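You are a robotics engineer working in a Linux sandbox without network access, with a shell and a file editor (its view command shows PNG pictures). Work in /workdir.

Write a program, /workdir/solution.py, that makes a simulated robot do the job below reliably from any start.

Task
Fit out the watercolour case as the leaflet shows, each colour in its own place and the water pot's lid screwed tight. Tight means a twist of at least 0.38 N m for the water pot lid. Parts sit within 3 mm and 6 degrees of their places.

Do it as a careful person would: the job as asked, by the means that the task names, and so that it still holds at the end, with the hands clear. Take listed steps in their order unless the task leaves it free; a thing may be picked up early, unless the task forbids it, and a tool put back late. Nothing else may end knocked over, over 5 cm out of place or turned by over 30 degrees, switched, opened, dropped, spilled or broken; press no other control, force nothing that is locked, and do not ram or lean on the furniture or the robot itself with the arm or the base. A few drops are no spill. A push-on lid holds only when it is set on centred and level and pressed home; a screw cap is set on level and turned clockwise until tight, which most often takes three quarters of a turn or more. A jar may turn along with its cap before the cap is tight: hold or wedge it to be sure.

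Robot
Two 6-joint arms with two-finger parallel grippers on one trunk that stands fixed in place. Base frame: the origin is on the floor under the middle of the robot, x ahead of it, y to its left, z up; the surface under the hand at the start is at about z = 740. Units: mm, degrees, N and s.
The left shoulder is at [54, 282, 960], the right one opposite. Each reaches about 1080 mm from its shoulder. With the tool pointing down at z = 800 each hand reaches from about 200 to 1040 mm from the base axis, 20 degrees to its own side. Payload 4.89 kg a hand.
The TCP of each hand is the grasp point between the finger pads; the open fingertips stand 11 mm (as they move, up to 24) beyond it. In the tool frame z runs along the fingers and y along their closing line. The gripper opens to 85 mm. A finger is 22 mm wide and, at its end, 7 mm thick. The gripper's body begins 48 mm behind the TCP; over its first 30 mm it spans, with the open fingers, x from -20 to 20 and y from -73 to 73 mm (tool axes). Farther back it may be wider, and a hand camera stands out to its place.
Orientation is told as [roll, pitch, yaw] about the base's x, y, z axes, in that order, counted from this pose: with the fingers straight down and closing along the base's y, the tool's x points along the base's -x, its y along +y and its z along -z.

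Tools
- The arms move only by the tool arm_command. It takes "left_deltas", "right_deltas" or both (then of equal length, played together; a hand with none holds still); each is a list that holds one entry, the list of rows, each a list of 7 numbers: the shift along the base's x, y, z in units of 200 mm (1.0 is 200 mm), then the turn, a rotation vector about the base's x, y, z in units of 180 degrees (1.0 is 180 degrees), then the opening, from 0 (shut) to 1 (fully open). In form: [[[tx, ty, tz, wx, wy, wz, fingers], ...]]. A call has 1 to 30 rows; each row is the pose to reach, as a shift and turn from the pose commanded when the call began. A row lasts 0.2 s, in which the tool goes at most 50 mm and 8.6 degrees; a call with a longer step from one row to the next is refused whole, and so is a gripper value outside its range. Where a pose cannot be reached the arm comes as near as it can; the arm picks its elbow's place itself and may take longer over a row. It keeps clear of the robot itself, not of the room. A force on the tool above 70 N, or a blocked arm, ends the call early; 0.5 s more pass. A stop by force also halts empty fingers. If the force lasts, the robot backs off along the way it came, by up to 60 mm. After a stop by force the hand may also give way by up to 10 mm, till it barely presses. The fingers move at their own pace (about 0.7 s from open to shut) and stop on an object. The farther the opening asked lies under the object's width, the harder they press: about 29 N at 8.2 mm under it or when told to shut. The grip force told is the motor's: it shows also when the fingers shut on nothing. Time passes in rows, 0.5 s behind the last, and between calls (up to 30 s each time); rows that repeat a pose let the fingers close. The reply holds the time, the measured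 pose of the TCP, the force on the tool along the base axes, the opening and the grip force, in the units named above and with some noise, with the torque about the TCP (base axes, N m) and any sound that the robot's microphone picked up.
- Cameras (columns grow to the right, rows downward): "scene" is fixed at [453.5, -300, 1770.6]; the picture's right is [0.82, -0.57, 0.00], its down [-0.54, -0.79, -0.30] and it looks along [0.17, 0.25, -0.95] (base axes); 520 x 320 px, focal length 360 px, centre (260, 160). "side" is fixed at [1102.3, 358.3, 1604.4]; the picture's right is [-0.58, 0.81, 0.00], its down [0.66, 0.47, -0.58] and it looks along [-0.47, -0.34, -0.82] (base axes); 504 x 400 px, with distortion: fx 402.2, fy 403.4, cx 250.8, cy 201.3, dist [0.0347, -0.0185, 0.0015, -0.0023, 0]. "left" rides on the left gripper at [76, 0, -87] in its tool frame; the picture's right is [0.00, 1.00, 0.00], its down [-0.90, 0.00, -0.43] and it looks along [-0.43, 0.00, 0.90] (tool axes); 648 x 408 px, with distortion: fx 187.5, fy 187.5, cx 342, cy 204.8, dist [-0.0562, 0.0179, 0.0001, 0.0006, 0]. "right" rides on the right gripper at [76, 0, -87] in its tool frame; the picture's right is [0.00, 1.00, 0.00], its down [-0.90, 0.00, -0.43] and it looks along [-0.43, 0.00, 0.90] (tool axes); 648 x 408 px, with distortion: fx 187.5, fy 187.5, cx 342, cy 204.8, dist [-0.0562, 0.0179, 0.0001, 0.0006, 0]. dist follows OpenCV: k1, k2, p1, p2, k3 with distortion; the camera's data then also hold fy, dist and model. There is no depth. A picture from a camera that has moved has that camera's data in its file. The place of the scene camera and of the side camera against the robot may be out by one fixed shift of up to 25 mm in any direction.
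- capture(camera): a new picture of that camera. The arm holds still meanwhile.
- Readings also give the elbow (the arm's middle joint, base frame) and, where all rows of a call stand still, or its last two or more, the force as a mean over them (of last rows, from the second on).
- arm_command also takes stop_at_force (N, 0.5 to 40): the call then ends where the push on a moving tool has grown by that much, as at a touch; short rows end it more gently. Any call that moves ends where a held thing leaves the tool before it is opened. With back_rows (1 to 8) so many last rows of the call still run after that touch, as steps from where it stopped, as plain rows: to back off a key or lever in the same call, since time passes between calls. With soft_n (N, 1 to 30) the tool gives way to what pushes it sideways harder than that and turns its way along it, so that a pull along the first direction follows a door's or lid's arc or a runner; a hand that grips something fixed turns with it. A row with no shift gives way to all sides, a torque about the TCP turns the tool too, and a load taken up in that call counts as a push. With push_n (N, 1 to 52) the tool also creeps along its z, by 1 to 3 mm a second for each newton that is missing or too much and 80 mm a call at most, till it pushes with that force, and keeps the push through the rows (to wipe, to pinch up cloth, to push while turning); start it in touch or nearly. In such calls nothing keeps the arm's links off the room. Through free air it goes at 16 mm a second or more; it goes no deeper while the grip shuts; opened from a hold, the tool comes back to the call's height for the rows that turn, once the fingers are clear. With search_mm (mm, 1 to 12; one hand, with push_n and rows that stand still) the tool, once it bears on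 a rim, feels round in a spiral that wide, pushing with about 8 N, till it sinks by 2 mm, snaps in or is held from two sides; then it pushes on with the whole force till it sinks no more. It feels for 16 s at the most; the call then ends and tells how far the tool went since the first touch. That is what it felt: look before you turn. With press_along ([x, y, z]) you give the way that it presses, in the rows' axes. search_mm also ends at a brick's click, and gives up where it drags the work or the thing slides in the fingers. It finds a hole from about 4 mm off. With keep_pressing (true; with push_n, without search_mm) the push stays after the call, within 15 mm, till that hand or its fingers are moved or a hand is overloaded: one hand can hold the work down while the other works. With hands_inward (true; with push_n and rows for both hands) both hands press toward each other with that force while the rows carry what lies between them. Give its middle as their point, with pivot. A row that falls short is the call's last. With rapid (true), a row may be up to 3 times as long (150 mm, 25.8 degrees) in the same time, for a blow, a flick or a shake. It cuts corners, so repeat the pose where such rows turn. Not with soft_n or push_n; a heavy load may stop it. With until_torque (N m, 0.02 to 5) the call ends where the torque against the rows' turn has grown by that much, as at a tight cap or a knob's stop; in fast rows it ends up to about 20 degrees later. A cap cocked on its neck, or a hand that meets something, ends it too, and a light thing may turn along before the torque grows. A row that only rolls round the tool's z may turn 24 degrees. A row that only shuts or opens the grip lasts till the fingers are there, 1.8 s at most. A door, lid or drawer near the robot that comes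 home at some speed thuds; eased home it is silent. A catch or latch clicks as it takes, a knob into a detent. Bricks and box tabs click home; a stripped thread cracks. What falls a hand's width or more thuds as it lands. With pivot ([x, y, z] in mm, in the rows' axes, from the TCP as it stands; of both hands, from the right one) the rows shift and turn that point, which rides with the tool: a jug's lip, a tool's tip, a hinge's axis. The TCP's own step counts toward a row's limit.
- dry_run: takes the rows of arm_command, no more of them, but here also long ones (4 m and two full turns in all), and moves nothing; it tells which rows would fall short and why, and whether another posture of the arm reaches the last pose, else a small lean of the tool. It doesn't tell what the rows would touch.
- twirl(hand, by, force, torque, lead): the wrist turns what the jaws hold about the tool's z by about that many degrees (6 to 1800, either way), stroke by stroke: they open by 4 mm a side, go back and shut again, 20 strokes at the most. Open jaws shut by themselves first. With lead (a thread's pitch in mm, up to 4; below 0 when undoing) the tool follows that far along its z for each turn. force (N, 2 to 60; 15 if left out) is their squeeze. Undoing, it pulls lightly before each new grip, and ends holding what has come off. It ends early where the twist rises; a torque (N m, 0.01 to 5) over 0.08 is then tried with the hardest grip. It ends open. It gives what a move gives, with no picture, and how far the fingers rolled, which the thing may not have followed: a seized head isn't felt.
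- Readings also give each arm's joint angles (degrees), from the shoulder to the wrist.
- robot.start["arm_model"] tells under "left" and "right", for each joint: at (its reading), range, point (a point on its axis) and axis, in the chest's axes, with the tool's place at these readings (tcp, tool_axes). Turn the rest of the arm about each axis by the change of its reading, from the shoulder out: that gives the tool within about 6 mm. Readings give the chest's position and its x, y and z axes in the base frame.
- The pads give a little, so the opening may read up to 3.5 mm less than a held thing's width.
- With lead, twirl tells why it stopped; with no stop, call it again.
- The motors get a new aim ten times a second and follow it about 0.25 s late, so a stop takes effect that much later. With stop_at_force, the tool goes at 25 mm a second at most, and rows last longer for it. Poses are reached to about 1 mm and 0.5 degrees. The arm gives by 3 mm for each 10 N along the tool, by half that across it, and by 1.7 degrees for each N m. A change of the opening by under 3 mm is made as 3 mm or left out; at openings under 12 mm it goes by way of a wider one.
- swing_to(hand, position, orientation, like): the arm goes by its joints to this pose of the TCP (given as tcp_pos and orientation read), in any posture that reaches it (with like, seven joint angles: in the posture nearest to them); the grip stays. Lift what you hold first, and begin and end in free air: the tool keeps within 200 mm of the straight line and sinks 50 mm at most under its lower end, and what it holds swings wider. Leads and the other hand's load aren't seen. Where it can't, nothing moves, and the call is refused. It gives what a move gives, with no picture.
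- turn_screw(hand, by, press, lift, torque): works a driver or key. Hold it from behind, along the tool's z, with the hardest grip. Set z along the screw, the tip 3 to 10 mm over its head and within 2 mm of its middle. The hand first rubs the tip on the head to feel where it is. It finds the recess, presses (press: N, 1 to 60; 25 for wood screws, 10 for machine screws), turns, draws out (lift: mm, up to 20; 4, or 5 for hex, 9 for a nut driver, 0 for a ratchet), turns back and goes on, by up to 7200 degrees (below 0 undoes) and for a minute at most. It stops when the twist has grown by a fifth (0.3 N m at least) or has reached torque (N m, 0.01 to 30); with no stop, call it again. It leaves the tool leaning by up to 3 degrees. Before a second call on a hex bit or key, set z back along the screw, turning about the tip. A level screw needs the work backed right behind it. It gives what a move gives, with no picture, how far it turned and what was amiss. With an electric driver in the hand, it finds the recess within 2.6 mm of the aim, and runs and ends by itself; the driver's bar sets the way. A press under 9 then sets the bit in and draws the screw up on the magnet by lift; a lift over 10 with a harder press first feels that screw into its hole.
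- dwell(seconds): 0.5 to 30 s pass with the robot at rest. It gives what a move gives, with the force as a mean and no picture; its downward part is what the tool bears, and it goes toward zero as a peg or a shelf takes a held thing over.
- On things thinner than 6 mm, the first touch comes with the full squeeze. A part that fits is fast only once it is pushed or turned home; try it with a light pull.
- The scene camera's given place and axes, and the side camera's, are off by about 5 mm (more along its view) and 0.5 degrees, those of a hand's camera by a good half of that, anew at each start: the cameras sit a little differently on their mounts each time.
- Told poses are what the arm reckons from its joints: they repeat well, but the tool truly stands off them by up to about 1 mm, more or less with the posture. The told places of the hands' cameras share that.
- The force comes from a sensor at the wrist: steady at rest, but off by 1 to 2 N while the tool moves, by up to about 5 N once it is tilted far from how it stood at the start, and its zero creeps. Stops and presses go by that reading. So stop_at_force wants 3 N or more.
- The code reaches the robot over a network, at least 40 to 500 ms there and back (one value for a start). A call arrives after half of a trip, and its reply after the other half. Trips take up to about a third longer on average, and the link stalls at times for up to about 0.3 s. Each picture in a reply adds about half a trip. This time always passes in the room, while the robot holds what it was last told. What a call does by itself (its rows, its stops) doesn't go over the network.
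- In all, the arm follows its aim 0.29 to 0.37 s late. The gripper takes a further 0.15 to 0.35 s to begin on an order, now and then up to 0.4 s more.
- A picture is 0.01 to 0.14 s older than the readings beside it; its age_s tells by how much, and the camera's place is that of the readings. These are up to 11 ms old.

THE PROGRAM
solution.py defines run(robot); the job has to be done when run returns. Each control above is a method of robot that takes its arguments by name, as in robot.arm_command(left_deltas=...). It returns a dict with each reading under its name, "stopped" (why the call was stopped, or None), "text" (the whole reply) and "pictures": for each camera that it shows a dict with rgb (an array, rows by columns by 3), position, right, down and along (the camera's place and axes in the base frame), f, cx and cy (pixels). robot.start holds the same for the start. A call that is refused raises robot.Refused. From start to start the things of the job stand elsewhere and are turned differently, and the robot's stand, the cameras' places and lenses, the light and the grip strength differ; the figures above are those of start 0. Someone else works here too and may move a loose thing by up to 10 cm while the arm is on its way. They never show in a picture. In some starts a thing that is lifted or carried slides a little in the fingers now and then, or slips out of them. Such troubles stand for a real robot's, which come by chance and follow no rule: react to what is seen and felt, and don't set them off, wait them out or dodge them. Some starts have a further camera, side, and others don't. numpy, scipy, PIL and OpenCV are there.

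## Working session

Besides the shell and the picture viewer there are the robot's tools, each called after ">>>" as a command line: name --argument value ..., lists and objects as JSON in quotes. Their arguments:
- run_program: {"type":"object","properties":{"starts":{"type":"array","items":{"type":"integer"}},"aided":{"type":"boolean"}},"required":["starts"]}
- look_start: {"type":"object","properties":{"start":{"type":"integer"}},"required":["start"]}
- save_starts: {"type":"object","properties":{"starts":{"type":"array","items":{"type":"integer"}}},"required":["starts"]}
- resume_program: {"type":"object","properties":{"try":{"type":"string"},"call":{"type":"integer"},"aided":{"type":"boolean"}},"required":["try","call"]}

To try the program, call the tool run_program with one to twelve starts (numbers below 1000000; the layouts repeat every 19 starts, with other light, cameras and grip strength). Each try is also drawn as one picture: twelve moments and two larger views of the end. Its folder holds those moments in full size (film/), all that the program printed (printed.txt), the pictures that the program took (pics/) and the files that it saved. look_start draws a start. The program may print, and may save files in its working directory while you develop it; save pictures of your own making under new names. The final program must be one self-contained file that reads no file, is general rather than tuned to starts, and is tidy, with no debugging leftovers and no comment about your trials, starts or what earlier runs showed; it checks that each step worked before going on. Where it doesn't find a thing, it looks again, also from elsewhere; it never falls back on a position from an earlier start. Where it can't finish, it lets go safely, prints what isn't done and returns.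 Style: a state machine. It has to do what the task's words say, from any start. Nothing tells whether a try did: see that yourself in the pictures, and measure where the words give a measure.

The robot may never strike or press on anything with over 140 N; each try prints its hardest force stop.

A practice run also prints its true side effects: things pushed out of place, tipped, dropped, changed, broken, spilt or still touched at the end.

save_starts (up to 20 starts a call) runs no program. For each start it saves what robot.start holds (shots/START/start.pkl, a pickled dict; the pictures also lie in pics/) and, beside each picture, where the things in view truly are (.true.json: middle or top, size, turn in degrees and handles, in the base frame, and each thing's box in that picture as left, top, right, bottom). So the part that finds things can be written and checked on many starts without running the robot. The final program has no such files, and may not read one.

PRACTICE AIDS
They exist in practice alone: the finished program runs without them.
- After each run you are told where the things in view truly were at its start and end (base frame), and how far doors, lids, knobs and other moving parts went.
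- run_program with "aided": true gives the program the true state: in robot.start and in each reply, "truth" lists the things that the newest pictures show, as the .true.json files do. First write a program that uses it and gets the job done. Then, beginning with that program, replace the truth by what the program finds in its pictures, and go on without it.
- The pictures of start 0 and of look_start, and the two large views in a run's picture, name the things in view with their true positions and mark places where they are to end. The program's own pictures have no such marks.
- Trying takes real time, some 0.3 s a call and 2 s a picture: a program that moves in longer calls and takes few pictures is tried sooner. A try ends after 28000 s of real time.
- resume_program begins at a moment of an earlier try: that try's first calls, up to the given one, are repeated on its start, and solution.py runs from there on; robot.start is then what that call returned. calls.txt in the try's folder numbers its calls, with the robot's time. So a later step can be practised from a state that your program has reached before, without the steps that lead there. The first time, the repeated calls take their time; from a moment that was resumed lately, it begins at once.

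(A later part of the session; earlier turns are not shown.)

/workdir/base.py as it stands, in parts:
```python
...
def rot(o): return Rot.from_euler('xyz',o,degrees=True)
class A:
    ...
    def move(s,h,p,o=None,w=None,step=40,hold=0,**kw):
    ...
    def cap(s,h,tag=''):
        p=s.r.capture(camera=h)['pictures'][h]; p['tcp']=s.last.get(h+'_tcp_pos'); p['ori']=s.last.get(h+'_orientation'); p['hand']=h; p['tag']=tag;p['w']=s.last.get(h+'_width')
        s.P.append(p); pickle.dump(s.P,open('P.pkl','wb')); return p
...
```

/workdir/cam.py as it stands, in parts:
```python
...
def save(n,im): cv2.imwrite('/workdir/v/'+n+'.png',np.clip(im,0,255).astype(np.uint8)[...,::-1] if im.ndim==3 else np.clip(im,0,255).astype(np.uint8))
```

```bash
cd /workdir; head -32 runs/007_start0/printed.txt | cut -c1-250; python -c "
from cam import *; import pickle
P=pickle.load(open('runs/007_start0/P.pkl','rb')); print([p['hand'] for p in P])
def f(p):
    a=p['rgb']; return cv2.resize(a,(648,408))
save('a',np.vstack([np.hstack([f(P[i]) for i in r]) for r in ((0,1,2),(3,4,5),(7,8,9))]))
"
```

```text
right [ 811.2 -173.9  820.5] err [-0.1 -0.2 -2.8] [ 0.1 -0.1 -0.2] F [0.1, 0.8, 5.0] T [-0.07, 0.14, 0.0] w 40.7 27.5 None 166.9
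right [ 811.2 -173.9  820.5] err [-0.2 -0.2 -2.6] [ 0.1 -0.1 -0.2] F [0.3, 0.7, -0.3] T [-0.08, 0.05, 0.0] w 54.7 0.1 None 169.2
right [ 811.2 -173.9  870.5] err [-0.5 -0.1 -4.8] [ 0.1 -0.1 -0.2] F [0.1, 1.1, -0.5] T [-0.15, 0.02, 0.0] w 54.7 0.0 None 170.8
right [ 811.3 -174.6  870. ] err [ 0.2 -0.2  0. ] [-0.1 -0.1  0.3] F [0.3, 0.9, -0.5] T [-0.11, 0.04, 0.0] w 54.7 0.1 None 174.3
right [ 811.3 -174.6  870. ] err [ 0.4 -0.2  0.2] [0.  0.1 0.1] F [0.3, 0.7, -0.5] T [-0.09, 0.04, 0.0] w 54.7 0.0 None 178.8
left [650 100 950] err [-0.3 -0.7  0.1] [-0.  -0.2 -0. ] F [0.9, 0.0, -1.3] T [-0.08, -0.03, -0.01] w 46.1 0.0 None 181.3
left [ 728.4 -136.   895.1] err [-0.2  1.3 -0.6] [ 0.  -0.1  0.1] F [0.2, -0.2, -1.5] T [-0.05, -0.13, 0.06] w 46.1 0.1 None 184.3
left [ 763.4 -152.3  819.1] err [ 0.4  0.7 -0.3] [ 0.  -0.1  0.1] F [0.6, -0.5, -1.6] T [-0.03, -0.13, 0.06] w 46.1 0.0 None 185.7
left [ 786.7 -163.1  788.5] err [0.3 1.  0.2] [ 0.  -0.1  0.1] F [0.5, 0.1, -1.4] T [-0.08, -0.11, 0.02] w 46.1 0.1 None 188.6
left [ 786.7 -163.1  788.5] err [-0.1  1.3  0.2] [ 0.1 -0.2  0.1] F [0.1, -0.3, -1.5] T [0.0, -0.14, 0.08] w 32.4 28.2 None 191.0
right [ 811.3 -174.6  819.3] err [ 0.6 -0.3  0.4] [0.1 0.2 0. ] F [0.4, 0.7, 1.0] T [-0.06, 0.09, 0.0] w 54.4 0.1 None 194.3
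right [ 811.3 -174.6  819.3] err [0.4 0.1 0.8] [ 0.2  0.  -0.1] F [2.0, 2.7, 0.0] T [0.02, 0.03, -0.01] w 40.7 29.0 None 196.8
right [ 811.3 -174.6  819.3] err [0.4 0.1 0.7] [0.1 0.1 0.2] F [2.4, 3.0, -0.4] T [0.09, -0.06, 0.04] w 40.7 28.4 None 197.9
   L [-2.4, -0.7, -1.0] [-0.07, -0.07, -0.07] 32.4 27.4
right [ 811.3 -174.6  819.3] err [0.5 0.2 0.7] [0.  0.1 0.2] F [1.6, 2.4, -0.3] T [-0.04, 0.01, 0.03] w 40.7 28.6 None 199.1
   L [-2.4, -0.3, -1.3] [-0.07, -0.06, -0.06] 32.0 27.7
right [ 811.3 -174.6  819.3] err [0.4 0.1 0.7] [ 0.2 -0.1  0.1] F [2.6, 3.0, -0.2] T [-0.02, 0.0, 0.04] w 40.7 28.5 None 200.2
   L [-2.5, -1.3, -1.4] [0.04, -0.11, -0.07] 32.0 27.5
right [ 811.3 -174.6  819.3] err [0.4 0.  0.7] [0.1 0.  0.4] F [2.5, 3.4, 0.0] T [-0.08, 0.03, 0.04] w 40.7 28.8 None 201.3
   L [-2.8, -0.7, -1.2] [-0.03, -0.12, -0.09] 32.0 27.2
right [ 811.3 -174.6  819.3] err [ 0.2 -0.5  0.7] [-0.2  0.3  0.1] F [0.4, 0.6, 0.2] T [-0.05, 0.07, -0.02] w 50.4 0.1 None 202.8
right [ 811.3 -174.6  819.3] err [ 0.1 -0.6  0.9] [-0.1  0.2  0.2] F [0.6, 0.4, 0.2] T [-0.05, 0.09, -0.01] w 50.4 0.1 None 204.2
right [ 811.3 -174.6  819.3] err [0.3 0.5 1. ] [0.1 0.2 0.2] F [-1.0, 2.9, 0.7] T [0.08, 0.23, 0.02] w 40.7 29.2 None 205.9
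right [ 811.3 -174.6  819.3] err [0.  0.4 0.8] [ 0.1 -0.   0.2] F [1.8, 3.5, -0.1] T [0.0, 0.07, 0.04] w 40.7 28.6 None 207.0
   L [-2.2, -0.8, -1.9] [-0.05, -0.17, -0.09] 32.0 27.0
right [ 811.3 -174.6  819.3] err [0.3 0.4 0.8] [0.2 0.1 0.3] F [-0.7, 3.5, 0.1] T [-0.11, 0.14, 0.03] w 40.7 28.6 None 208.1
   L [-1.6, -0.8, -2.0] [-0.03, -0.1, -0.11] 32.0 26.8
right [ 811.3 -174.6  819.3] err [0.2 0.3 0.8] [0.3 0.1 0.3] F [2.2, 3.4, -0.2] T [-0.04, 0.05, 0.04] w 40.7 29.2 None 209.2
   L [-2.5, -0.9, -1.9] [-0.01, -0.17, -0.12] 32.0 26.6
right [ 811.3 -174.6  819.3] err [0.2 0.2 0.9] [0.3 0.  0.2] F [1.9, 3.5, -0.4] T [0.0, -0.01, 0.04] w 40.7 28.6 None 210.4
   L [-2.2, -1.0, -1.7] [-0.06, -0.12, -0.14] 32.0 26.8
right [ 811.3 -174.6  819.3] err [ 0.1 -0.1  0.8] [-0.1  0.3  0.2] F [0.5, 0.9, -0.3] T [-0.12, 0.06, 0.0] w 49.7 0.0 None 211.9
['right', 'left', 'left', 'left', 'left', 'side', 'scene', 'right', 'right', 'left', 'side', 'left', 'right']
```

View /workdir/v/a.png

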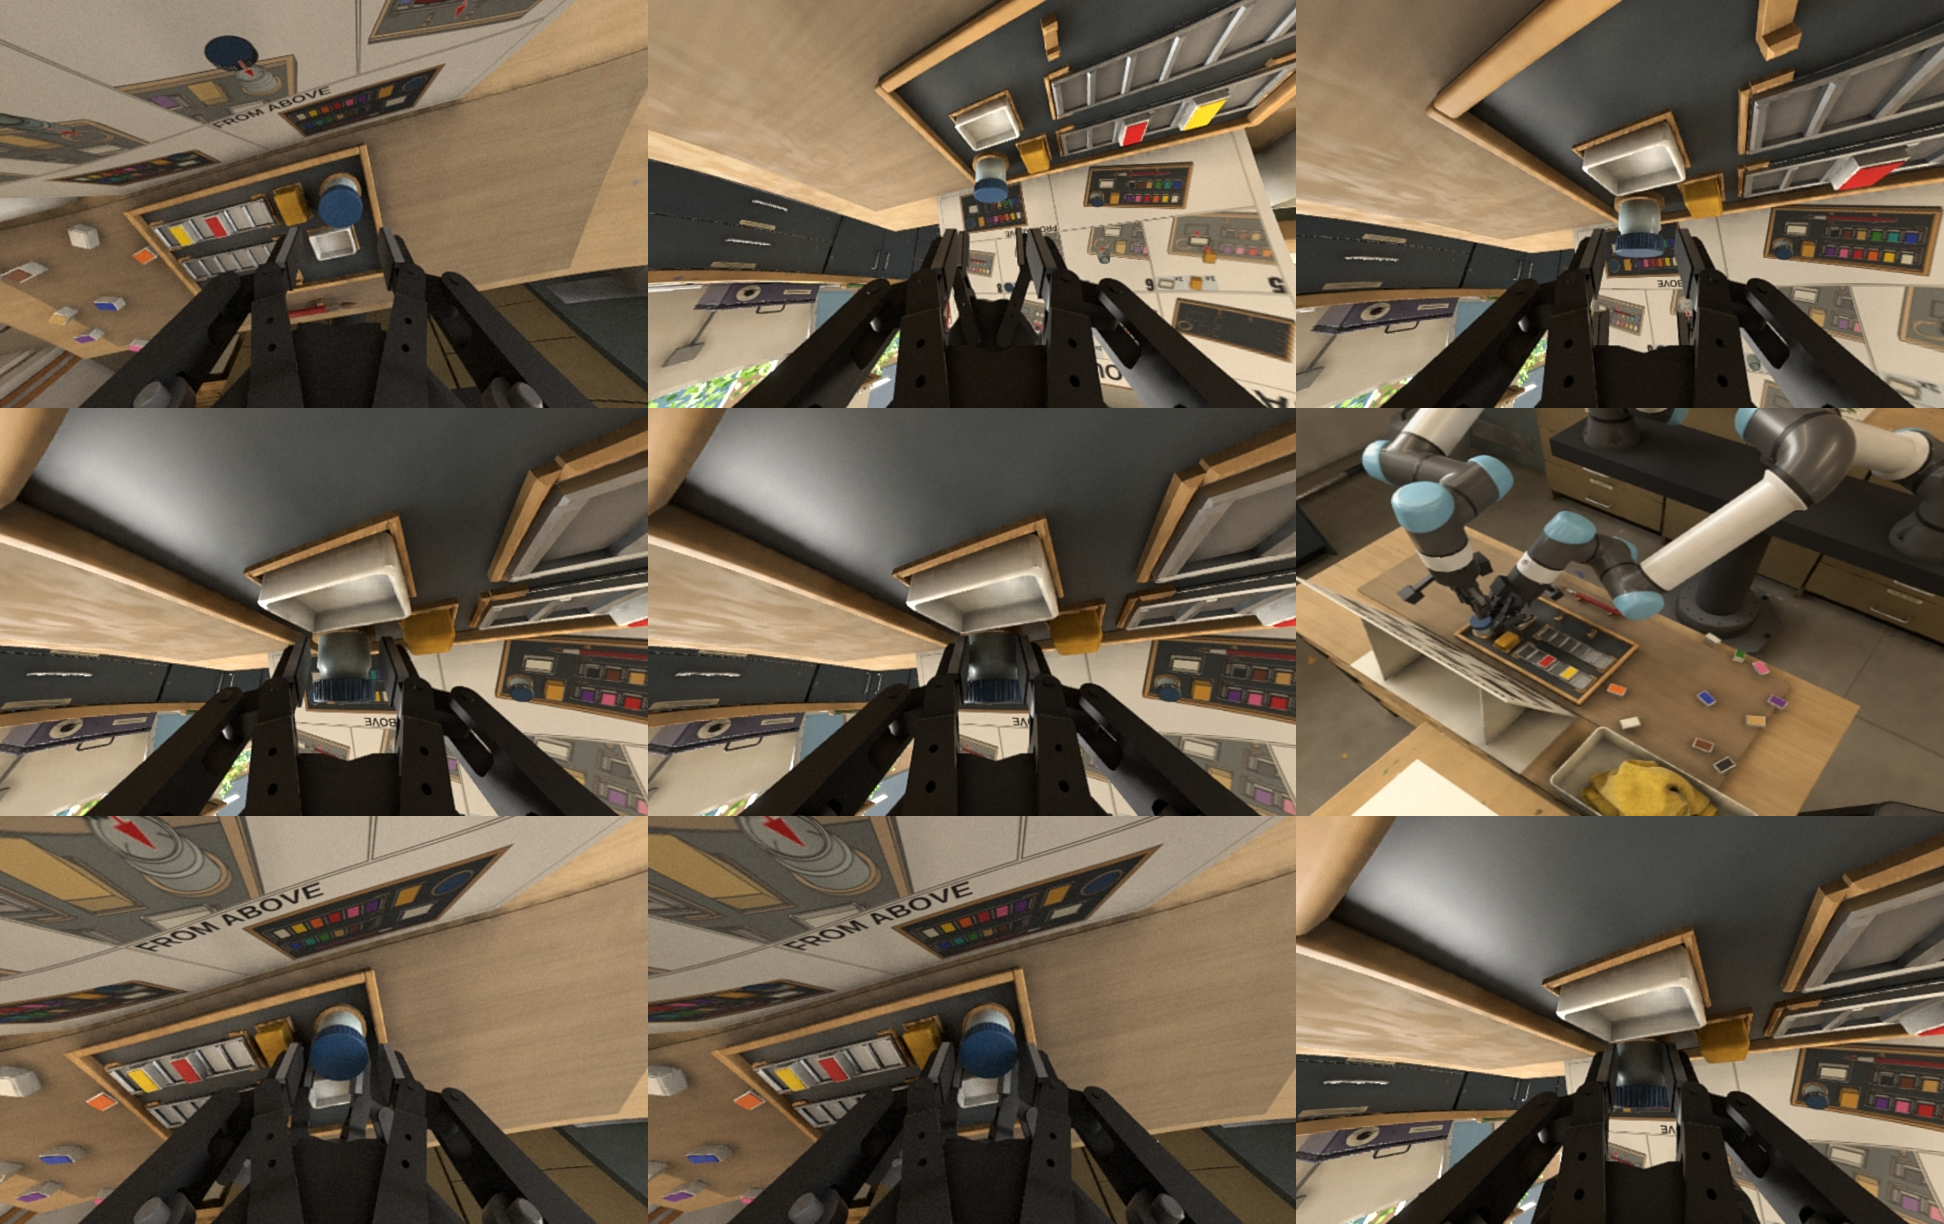

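```bash
cd /workdir; tail -12 runs/007_start0/calls.txt; cat > lidtest.py <<'EOF'
def tip(w): return 24.3-57.15+np.sqrt(57.15**2-(w/2-5.5)**2)
def run(robot):
    a=A(robot); h='right'; pot=np.array([811.3,-174.6]); a.w['left']=0; psi=-25
    z=797+tip(41); y0=psi+190
    for k in range(24):
        a.move(h,[*pot,z],w=0,hold=1)
        done=False
        L=a.move(h,[*pot,z],[0,0,y0-20],hold=1,until_torque=.15); print('   L',L['left_force'],L['left_wrist_torque'],L['left_width'],L['left_grasp_force'])
        if L['stopped']: print(L['stopped']); break
        a.move(h,[*pot,z],w=50,hold=1); a.move(h,[*pot,z],[0,0,y0])
    for k in range(12):
        L=a.move(h,a.cmd[h][0],Rot.from_euler('z',-1,degrees=True)*a.cmd[h][1],hold=1); print('   L',L['left_force'],L['left_wrist_torque'],L['left_width'],L['left_grasp_force'])
    a.cap(h); a.cap('left')
EOF
cat base.py lidtest.py > solution.py
```

```text
191 267.7 s arm_command
192 269.2 s arm_command
193 270.5 s arm_command
194 270.6 s capture
195 270.7 s capture
196 270.9 s capture
197 272.4 s arm_command
198 273.6 s arm_command
199 275.1 s arm_command
200 276.2 s arm_command
201 276.3 s capture
202 276.4 s capture
```

>>> resume_program --try "007_start0" --call 193

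```text
start 0: the program ran to its end; ended at 440 s after 104 calls; force stops 0; side effects: palette pot is still touched; palette lid is still touched; picture: runs/008_start0/film.png
truly, at the start (base frame, mm): watercolour case middle [765.0, -60.0, 760.0], turned -90.0 degrees; pan rail middle [630.0, -345.0, 753.0], turned -90.0 degrees; white paint pan middle [837.0, 186.0, 756.0], turned 53.0 degrees; yellow paint pan middle [666.0, 286.0, 756.0], turned 30.0 degrees; orange paint pan middle [789.0, 123.0, 756.0], turned -166.0 degrees; red paint pan middle [675.0, 196.0, 756.0], turned -107.0 degrees; pink paint pan middle [591.0, 305.0, 756.0], turned -35.0 degrees; purple paint pan middle [649.0, 366.0, 756.0], turned -180.0 degrees; pan rail middle [700.0, -345.0, 753.0], turned -90.0 degrees; blue paint pan middle [714.0, 262.0, 756.0], turned 160.0 degrees; teal paint pan middle [570.0, 194.0, 749.0], turned 118.0 degrees; green paint pan middle [583.0, 258.0, 753.0], turned 105.0 degrees; beige paint pan middle [709.0, 355.0, 756.0], turned -151.0 degrees; brown paint pan middle [806.0, 309.0, 756.0], turned 12.0 degrees; black paint pan middle [820.0, 356.0, 756.0], turned 68.0 degrees; china mixing dish middle [834.0, -445.0, 756.0], turned -73.0 degrees
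truly, at the end (base frame, mm): watercolour case middle [773.0, -65.0, 760.0], turned -89.0 degrees; pan rail middle [756.0, -9.0, 761.0], turned -89.0 degrees; white paint pan middle [839.0, 185.0, 756.0], turned 53.0 degrees; yellow paint pan middle [817.0, 30.0, 767.0], turned 91.0 degrees; orange paint pan middle [791.0, 122.0, 756.0], turned -166.0 degrees; red paint pan middle [818.0, -22.0, 767.0], turned -89.0 degrees; pink paint pan middle [593.0, 304.0, 756.0], turned -35.0 degrees; purple paint pan middle [651.0, 365.0, 756.0], turned -180.0 degrees; pan rail middle [817.0, -8.0, 761.0], turned -89.0 degrees; blue paint pan middle [716.0, 261.0, 756.0], turned 160.0 degrees; teal paint pan middle [570.0, 194.0, 749.0], turned 118.0 degrees; green paint pan middle [582.0, 257.0, 752.0], turned 98.0 degrees; beige paint pan middle [711.0, 354.0, 756.0], turned -151.0 degrees; brown paint pan middle [808.0, 308.0, 756.0], turned 12.0 degrees; black paint pan middle [822.0, 355.0, 756.0], turned 68.0 degrees; china mixing dish middle [757.0, -152.0, 764.0], turned -89.0 degrees
r [ 0.5 -0.1  0.9] [ 0.4 -0.4  3.5] F [0.9, 1.2, 0.2] T [-0.07, 0.03, 0.01] w 38.5 28.8 stopped in row 3 (left hand): the held thing left the tool; the commanded pose is now the measured one 425.7
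   L [-0.6, 1.0, -0.9] [-0.01, -0.08, 0.02] 0.0 21.1
stopped in row 3 (left hand): the held thing left the tool; the commanded pose is now the measured one
right [ 811.8 -174.7  820.2] err [0.  0.1 0. ] [0.  0.  0.1] F [0.8, 0.8, -0.2] T [-0.04, 0.06, 0.03] w 38.5 29.0 None 426.8
   L [-0.1, 1.6, -0.7] [0.06, -0.06, 0.07] 0.0 21.1
right [ 811.8 -174.7  820.2] err [0.  0.  0.1] [ 0.1 -0.1  0.1] F [1.0, 0.5, -0.6] T [-0.05, 0.03, 0.04] w 38.5 28.9 None 428.0
   L [-1.2, 2.7, -0.5] [0.0, -0.14, 0.05] 0.0 21.3
right [ 811.8 -174.7  820.2] err [0.  0.  0.1] [0.1 0.  0.2] F [0.9, 0.4, -0.5] T [-0.07, 0.06, 0.04] w 38.5 28.5 None 429.1
   L [-0.9, 2.9, -0.6] [-0.01, -0.11, 0.05] 0.0 21.1
right [ 811.8 -174.7  820.2] err [-0.1  0.   0.1] [0.1 0.  0.3] F [0.8, 0.2, -0.5] T [0.03, 0.13, 0.06] w 38.5 28.7 None 430.2
   L [-1.3, 3.2, -0.6] [-0.05, -0.22, 0.06] 0.0 21.5
right [ 811.8 -174.7  820.2] err [0.  0.  0.1] [0.3 0.  0. ] F [0.5, 0.5, -0.2] T [-0.05, -0.01, 0.05] w 38.5 29.1 None 431.4
   L [-0.6, 3.1, -0.3] [0.06, -0.08, 0.1] 0.0 21.0
right [ 811.8 -174.7  820.2] err [0.1 0.  0.1] [ 0.4 -0.   0.1] F [0.8, 0.5, -0.2] T [-0.03, 0.03, 0.05] w 38.5 29.3 None 432.5
   L [-0.6, 3.8, -0.2] [0.0, -0.1, 0.06] 0.0 21.1
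right [ 811.8 -174.7  820.2] err [0.4 0.4 0.1] [-0.   0.1  0.2] F [1.3, 1.7, -0.6] T [-0.01, -0.06, 0.02] w 38.5 29.1 None 433.6
   L [-1.7, 2.2, -0.4] [-0.01, -0.11, 0.05] 0.0 20.8
right [ 811.8 -174.7  820.2] err [0.2 0.2 0.2] [ 0.4 -0.   0.2] F [2.8, 2.7, -0.4] T [0.08, -0.05, 0.04] w 38.5 28.8 None 434.7
   L [-1.6, 1.5, -0.2] [-0.01, -0.11, 0.04] 0.0 21.4
right [ 811.8 -174.7  820.2] err [0.4 0.4 0.2] [ 0.3  0.  -0. ] F [2.6, 2.8, -0.2] T [0.06, -0.09, 0.03] w 38.5 28.1 None 435.9
   L [-1.4, 0.9, -0.3] [0.0, -0.09, 0.01] 0.0 21.5
right [ 811.8 -174.7  820.2] err [0.5 0.5 0.2] [0.3 0.  0.1] F [3.7, 3.9, -0.1] T [0.09, -0.04, 0.05] w 38.5 28.9 None 437.0
   L [-1.6, 1.2, -0.3] [-0.05, -0.14, 0.01] 0.0 21.1
right [ 811.8 -174.7  820.2] err [0.4 0.3 0.2] [ 0.5 -0.2  0.2] F [2.9, 2.9, -0.3] T [0.13, -0.06, 0.05] w 38.5 28.6 None 438.1
   L [-1.1, 1.4, -0.4] [-0.04, -0.16, 0.04] 0.0 20.8
right [ 811.8 -174.7  820.2] err [0.5 0.4 0.3] [ 0.4 -0.1  0.3] F [3.3, 3.7, -0.2] T [0.12, -0.1, 0.07] w 38.5 29.0 None 439.2
   L [-0.9, 1.6, 0.0] [0.0, -0.09, 0.05] 0.0 21.2
```

```bash
cd /workdir; grep -A1 -B0 -E "^right" runs/008_start0/printed.txt | grep -E "^   L" | head -24 | cut -c1-100 > /tmp/l; awk 'NR%4==2' runs/008_start0/printed.txt | head -22 | cut -c30-150 | paste - /tmp/l | cut -c1-220; python -c "
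from cam import *; import pickle
P=pickle.load(open('runs/008_start0/P.pkl','rb'))
Q=pickle.load(open('runs/007_start0/P.pkl','rb'))
def f(p): return cv2.resize(p['rgb'][130:330,240:440],None,fx=3,fy=3,interpolation=cv2.INTER_CUBIC)
save('a',np.vstack([np.hstack([f(Q[3]),f(Q[4]),f(P[1])]),np.hstack([f(Q[2]),f(Q[7]),f(P[0])])])*1.0)
"
```

```text
err [0.  0.3 0.5] [ 0.3  0.3 -0.1] F [-1.3, 4.1, 4.2] T [0.04, 0.15, 0.04] w 40.7 29.0 None 274.2	   L [-1.7, -1.1, -0.6] [0.0, -0.02, -0.09] 31.7 26.3
err [ 0.3 -0.2  1. ] [-0.1  0.1 -0.1] F [1.8, 1.6, 2.2] T [-0.1, 0.06, 0.01] w 40.7 27.8 None 280.1	   L [-1.9, -2.0, -1.5] [-0.06, -0.1, -0.06] 31.7 25.3
err [ 0.5 -0.9  0.7] [-0.3  0.1  0.2] F [1.4, 0.9, 0.4] T [-0.08, 0.14, -0.04] w 49.7 0.1 None 284.5	   L [-6.4, 0.3, -1.2] [0.14, -0.01, 0.01] 31.7 25.4
err [ 0.2 -0.9  0.1] [-0.1 -0.  -0. ] F [2.2, 0.6, 0.7] T [-0.07, 0.22, -0.03] w 50.0 0.1 None 290.3	   L [-3.0, -0.6, -1.2] [-0.03, -0.22, 0.0] 31.3 25.4
3, -0.22, 0.0] 31.3 25.4	   L [-3.9, -0.9, -1.0] [0.12, -0.05, 0.04] 31.3 25.1
err [ 0.3 -0.4  0.6] [-0.1  0.2 -0.3] F [3.2, 1.2, 1.2] T [-0.16, -0.09, 0.01] w 40.7 28.6 None 302.6	   L [-1.4, -2.3, -1.7] [0.01, -0.14, -0.01] 31.3 25.0
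err [ 0.5 -0.7  0.5] [-0.2  0.1 -0.1] F [1.2, 0.7, 2.8] T [-0.04, 0.06, 0.02] w 40.3 28.3 None 307.8	   L [-2.9, 0.5, -1.2] [-0.16, -0.22, -0.13] 31.3 24.9
err [ 0.1 -0.3  0.3] [-0.2  0.3 -0.4] F [1.7, 1.2, 1.9] T [-0.07, 0.25, -0.08] w 50.4 0.1 None 312.6	   L [-3.2, 0.5, -1.3] [-0.14, -0.23, -0.1] 31.3 24.7
err [-0.3 -1.   0.4] [-0.1  0.3  0.1] F [2.2, 0.2, 0.4] T [-0.01, 0.25, -0.01] w 49.7 0.0 None 317.7	   L [-8.5, 1.0, 1.0] [0.04, -0.14, 0.17] 29.2 25.2
, -0.23, -0.1] 31.3 24.7	   L [-9.2, 1.6, 3.4] [0.14, -0.22, 0.08] 26.3 23.5
err [0.5 0.3 0.7] [ 0.1 -0.1  0. ] F [2.5, 2.3, 2.3] T [-0.05, 0.09, -0.03] w 40.7 28.7 None 328.6	   L [-9.5, 2.1, 2.6] [-0.03, -0.22, 0.0] 25.2 25.3
err [ 0.2 -0.5  0.7] [-0.1  0.  -0.3] F [1.7, 0.2, 2.1] T [-0.02, -0.01, -0.01] w 40.7 28.3 None 334.5	   L [-13.0, 9.2, 7.7] [-0.13, -0.31, 0.08] 0.0 19.3
err [-0.1 -0.5  0.5] [ 0.   0.4 -0.2] F [2.0, 1.1, 1.9] T [-0.06, 0.24, -0.09] w 50.0 0.0 None 340.3	   L [-12.7, 9.2, 6.8] [-0.18, -0.36, 0.09] 0.0 18.7
err [-0.7 -0.5  1.6] [-0.2  0.4 -0.2] F [1.9, 0.4, 2.5] T [-0.03, 0.28, -0.02] w 50.4 0.1 None 347.0	   L [-11.5, 7.1, 5.3] [-0.06, -0.25, 0.07] 0.0 19.0
, -0.31, 0.08] 0.0 19.3	   L [-10.7, 6.2, 4.2] [0.01, -0.19, 0.09] 0.0 19.2
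err [-0.1 -1.5  1.7] [-0.2  0.   0.3] F [0.4, -2.2, 4.3] T [0.07, 0.28, 0.1] w 39.2 28.9 None 359.2	   L [-9.8, 5.5, 2.9] [0.02, -0.15, 0.1] 0.0 18.7
err [-0.6 -2.4  1.4] [-0.4  0.1 -0.1] F [-1.8, -3.8, 4.1] T [-0.18, 0.16, 0.0] w 38.9 29.0 None 364.2	   L [-9.2, 4.0, 1.6] [0.0, -0.24, 0.09] 0.0 19.0
err [-0.1 -0.3  0.9] [-0.2  0.3 -0.3] F [1.0, 0.8, 2.1] T [-0.11, 0.23, -0.09] w 50.8 0.5 None 368.6	   L [-7.8, 3.9, 1.3] [0.07, -0.12, 0.06] 0.0 18.9
err [-0.3 -0.5  0.5] [-0.1  0.1  0.1] F [0.9, 0.7, 2.3] T [-0.04, 0.2, 0.0] w 50.0 0.1 None 373.3	   L [-7.2, 3.4, 0.7] [0.07, -0.1, 0.07] 0.0 19.0
-0.15, 0.1] 0.0 18.7	   L [-6.5, 3.7, 0.1] [-0.08, -0.13, -0.01] 0.0 18.8
err [0.3 0.2 1.2] [-0.  -0.4  0.1] F [3.4, 2.5, 0.9] T [0.08, -0.02, 0.08] w 38.9 28.2 None 384.9	   L [-6.0, 2.8, 0.1] [-0.03, -0.18, 0.05] 0.0 19.1
err [-0.1 -1.9  1.3] [-0.5 -0.3 -0.3] F [1.3, -2.1, 1.6] T [-0.16, 0.05, 0.0] w 38.9 28.4 None 390.8	   L [-4.9, 3.9, -0.4] [-0.04, -0.18, 0.01] 0.0 18.9
	   L [-0.6, 1.0, -0.9] [-0.01, -0.08, 0.02] 0.0 21.1
	   L [-0.1, 1.6, -0.7] [0.06, -0.06, 0.07] 0.0 21.1
```

View /workdir/v/a.png

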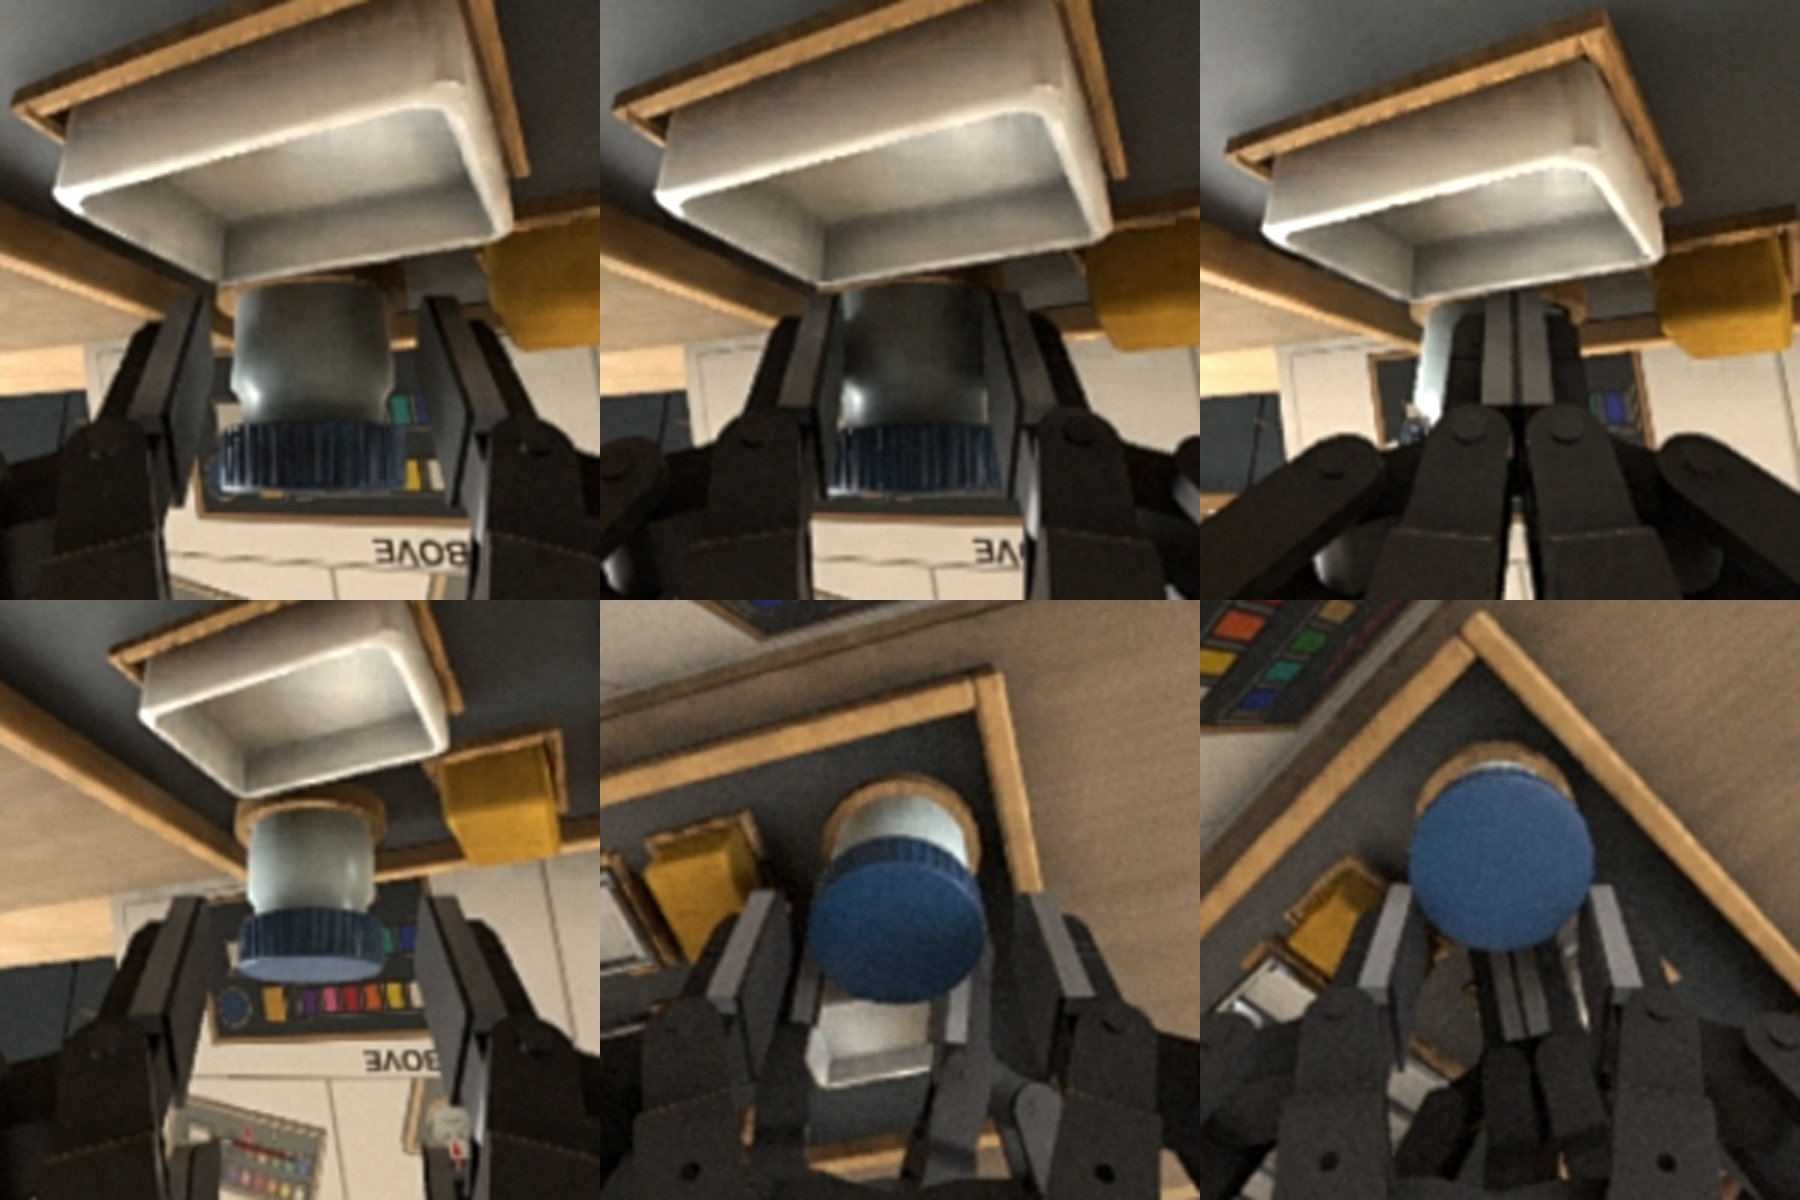

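```bash
cd /workdir
cat > lidtest.py <<'EOF'
def tip(w): return 24.3-57.15+np.sqrt(57.15**2-(w/2-5.5)**2)
def run(robot):
    a=A(robot); h='right'; pot=np.array([811.3,-174.6]); a.w['left']=56/85; a.w[h]=0
    L=a.move(h,a.cmd[h][0]+[0,0,40],hold=2); a.cmd[h]=(np.array(L[h+'_tcp_pos']),rot(L[h+'_orientation'])); a.cap(h)
    psi=-25; el=25; base=830; z=base+817.9-3-757+2
    a.move(h,[*pot,z],[0,0,20]); a.move(h,[*pot,z],[0,0,psi+180]); a.cap(h)
    R=rot([0,el-90,psi]); d=R.apply([0,0,-1]); n=R.apply([1,0,0]); e=rot([0,0,psi]).apply([1,0,0])
    U=np.array([*pot,base+18])+8*e; T=U-11*n-tip(36)*d
    a.move('left',[650,100,950],R); a.move('left',T-100*d+[0,0,10],R); a.cap('left'); a.move('left',T-45*d,R); a.cap('left')
    a.move('left',T,R,step=4,stop_at_force=5); a.cap('left')
    a.move('left',T,R,w=0,hold=2); a.cap('left'); a.cap('side'); a.cap(h)
    y0=psi+180+45
    for k in range(8):
        a.move(h,a.cmd[h][0],w=50,hold=1); a.move(h,[*pot,z+2.5],[0,0,y0])
        a.move(h,[*pot,z+2.5],w=0,hold=1)
        for j in range(3):
            L=a.move(h,[*pot,z+2.5],[0,0,y0-30*(j+1)],hold=1,until_torque=.15); print('   L',L['left_force'],L['left_wrist_torque'],L['left_width'],L['left_grasp_force'])
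            if L['stopped']: break
        if L['stopped']: print(L['stopped']); break
    for k in range(20):
        L=a.move(h,a.cmd[h][0],Rot.from_euler('z',-1,degrees=True)*a.cmd[h][1],hold=1); print('   L',L['left_force'],L['left_wrist_torque'],L['left_width'],L['left_grasp_force'])
    a.cap(h); a.cap('left')
EOF
cat base.py lidtest.py > solution.py
```

```text
(no output)
```

>>> resume_program --try "005_start0" --call 118

```text
start 0: the program ran to its end; ended at 289 s after 78 calls; force stops 0; side effects: palette pot is still touched; palette lid is still touched; picture: runs/009_start0/film.png
truly, at the start (base frame, mm): watercolour case middle [765.0, -60.0, 760.0], turned -90.0 degrees; pan rail middle [630.0, -345.0, 753.0], turned -90.0 degrees; white paint pan middle [837.0, 186.0, 756.0], turned 53.0 degrees; yellow paint pan middle [666.0, 286.0, 756.0], turned 30.0 degrees; orange paint pan middle [789.0, 123.0, 756.0], turned -166.0 degrees; red paint pan middle [675.0, 196.0, 756.0], turned -107.0 degrees; pink paint pan middle [591.0, 305.0, 756.0], turned -35.0 degrees; purple paint pan middle [649.0, 366.0, 756.0], turned -180.0 degrees; pan rail middle [700.0, -345.0, 753.0], turned -90.0 degrees; blue paint pan middle [714.0, 262.0, 756.0], turned 160.0 degrees; teal paint pan middle [570.0, 194.0, 749.0], turned 118.0 degrees; green paint pan middle [583.0, 258.0, 753.0], turned 105.0 degrees; beige paint pan middle [709.0, 355.0, 756.0], turned -151.0 degrees; brown paint pan middle [806.0, 309.0, 756.0], turned 12.0 degrees; black paint pan middle [820.0, 356.0, 756.0], turned 68.0 degrees; china mixing dish middle [834.0, -445.0, 756.0], turned -73.0 degrees
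truly, at the end (base frame, mm): watercolour case middle [765.0, -60.0, 760.0], turned -90.0 degrees; pan rail middle [750.0, -4.0, 761.0], turned -90.0 degrees; white paint pan middle [837.0, 186.0, 756.0], turned 53.0 degrees; yellow paint pan middle [811.0, 34.0, 767.0], turned 90.0 degrees; orange paint pan middle [789.0, 123.0, 756.0], turned -166.0 degrees; red paint pan middle [811.0, -18.0, 767.0], turned -90.0 degrees; pink paint pan middle [591.0, 305.0, 756.0], turned -35.0 degrees; purple paint pan middle [649.0, 366.0, 756.0], turned -180.0 degrees; pan rail middle [810.0, -4.0, 761.0], turned -90.0 degrees; blue paint pan middle [714.0, 262.0, 756.0], turned 160.0 degrees; teal paint pan middle [570.0, 194.0, 749.0], turned 118.0 degrees; green paint pan middle [583.0, 258.0, 753.0], turned 104.0 degrees; beige paint pan middle [709.0, 355.0, 756.0], turned -151.0 degrees; brown paint pan middle [806.0, 309.0, 756.0], turned 12.0 degrees; black paint pan middle [820.0, 356.0, 756.0], turned 68.0 degrees; china mixing dish middle [749.0, -148.0, 764.0], turned -90.0 degrees
0.11, 0.04, 0.41] w 40.3 28.8 None 273.8
   L [0.4, -0.7, -1.5] [-0.05, -0.18, -0.27] 37.1 28.9
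right [ 811.8 -172.9  892.1] err [ 0.2 -0.2 -0.2] [-0.  -0.1  1.5] F [0.4, 0.5, 0.0] T [-0.07, 0.06, 0.43] w 40.3 28.5 None 274.9
   L [0.5, -0.5, -1.4] [-0.05, -0.17, -0.33] 37.1 28.8
right [ 811.8 -172.9  892.1] err [ 0.2 -0.2 -0.2] [-0.  -0.1  1.5] F [0.0, 0.7, -0.1] T [-0.1, 0.02, 0.47] w 40.3 29.2 None 276.0
   L [0.4, -0.6, -1.4] [-0.05, -0.19, -0.35] 37.1 28.8
right [ 811.8 -172.9  892.1] err [ 0.2 -0.2 -0.2] [-0.  -0.1  1.3] F [0.6, 0.8, -0.2] T [-0.11, 0.09, 0.49] w 40.3 28.9 None 277.1
   L [0.5, -0.5, -1.5] [-0.06, -0.19, -0.39] 37.1 28.6
right [ 811.8 -172.9  892.1] err [ 0.2 -0.2 -0.2] [-0.1 -0.2  1.7] F [0.2, 0.6, -0.1] T [-0.08, 0.04, 0.52] w 40.3 28.6 None 278.2
   L [0.3, -0.6, -1.4] [-0.06, -0.19, -0.4] 37.1 29.1
right [ 811.8 -172.9  892.1] err [ 0.2 -0.2 -0.2] [-0.1 -0.2  1.5] F [0.1, 0.6, 0.0] T [-0.09, 0.01, 0.54] w 40.3 28.3 None 279.4
   L [0.6, -0.4, -1.7] [-0.08, -0.2, -0.45] 37.1 28.7
right [ 811.8 -172.9  892.1] err [ 0.2 -0.2 -0.2] [-0.1 -0.2  1.4] F [0.1, 0.7, 0.2] T [-0.09, 0.03, 0.58] w 40.3 28.9 None 280.5
   L [0.4, -0.6, -1.2] [-0.03, -0.16, -0.46] 37.1 28.6
right [ 811.8 -172.9  892.1] err [ 0.2 -0.2 -0.2] [-0.2 -0.1  1.5] F [0.2, 0.3, 0.0] T [-0.06, 0.04, 0.6] w 40.3 29.1 None 281.6
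   L [0.4, -0.4, -1.2] [-0.05, -0.16, -0.5] 37.1 28.8
right [ 811.8 -172.9  892.1] err [ 0.2 -0.1 -0.2] [-0.2 -0.1  1.6] F [0.0, 0.2, -0.3] T [-0.05, 0.02, 0.63] w 40.3 28.7 None 282.7
   L [0.4, -0.5, -1.5] [-0.05, -0.19, -0.5] 37.1 29.0
right [ 811.8 -172.9  892.1] err [ 0.3 -0.1 -0.2] [-0.2 -0.1  1.7] F [0.2, 0.5, 0.0] T [-0.09, 0.05, 0.64] w 40.3 28.5 None 283.9
   L [0.4, -0.2, -1.2] [-0.06, -0.16, -0.57] 37.1 28.8
right [ 811.8 -172.9  892.1] err [ 0.3 -0.1 -0.2] [-0.2 -0.1  1.9] F [0.1, 0.4, 0.1] T [-0.09, 0.02, 0.67] w 40.3 29.2 None 285.0
   L [0.5, -0.4, -1.2] [-0.04, -0.16, -0.56] 37.1 29.0
right [ 811.8 -172.9  892.1] err [ 0.3 -0.1 -0.2] [-0.2 -0.1  2. ] F [0.4, 0.4, -0.3] T [-0.08, 0.05, 0.68] w 40.3 28.7 None 286.1
   L [0.0, -0.5, -1.3] [-0.03, -0.19, -0.53] 37.1 28.4
right [ 811.8 -172.9  892.1] err [ 0.3 -0.2 -0.3] [-0.2 -0.1  1.6] F [0.4, 0.4, 0.0] T [-0.08, 0.04, 0.7] w 40.3 29.1 None 287.2
   L [0.2, -0.4, -1.3] [-0.04, -0.16, -0.58] 37.1 28.7
right [ 811.8 -172.9  892.1] err [ 0.1  0.  -0.1] [-0.3 -0.1  1.8] F [1.2, -0.4, 0.0] T [-0.07, -0.01, 0.69] w 40.3 28.4 None 288.4
   L [-0.5, 0.2, -1.5] [-0.07, -0.2, -0.59] 37.1 28.4
```

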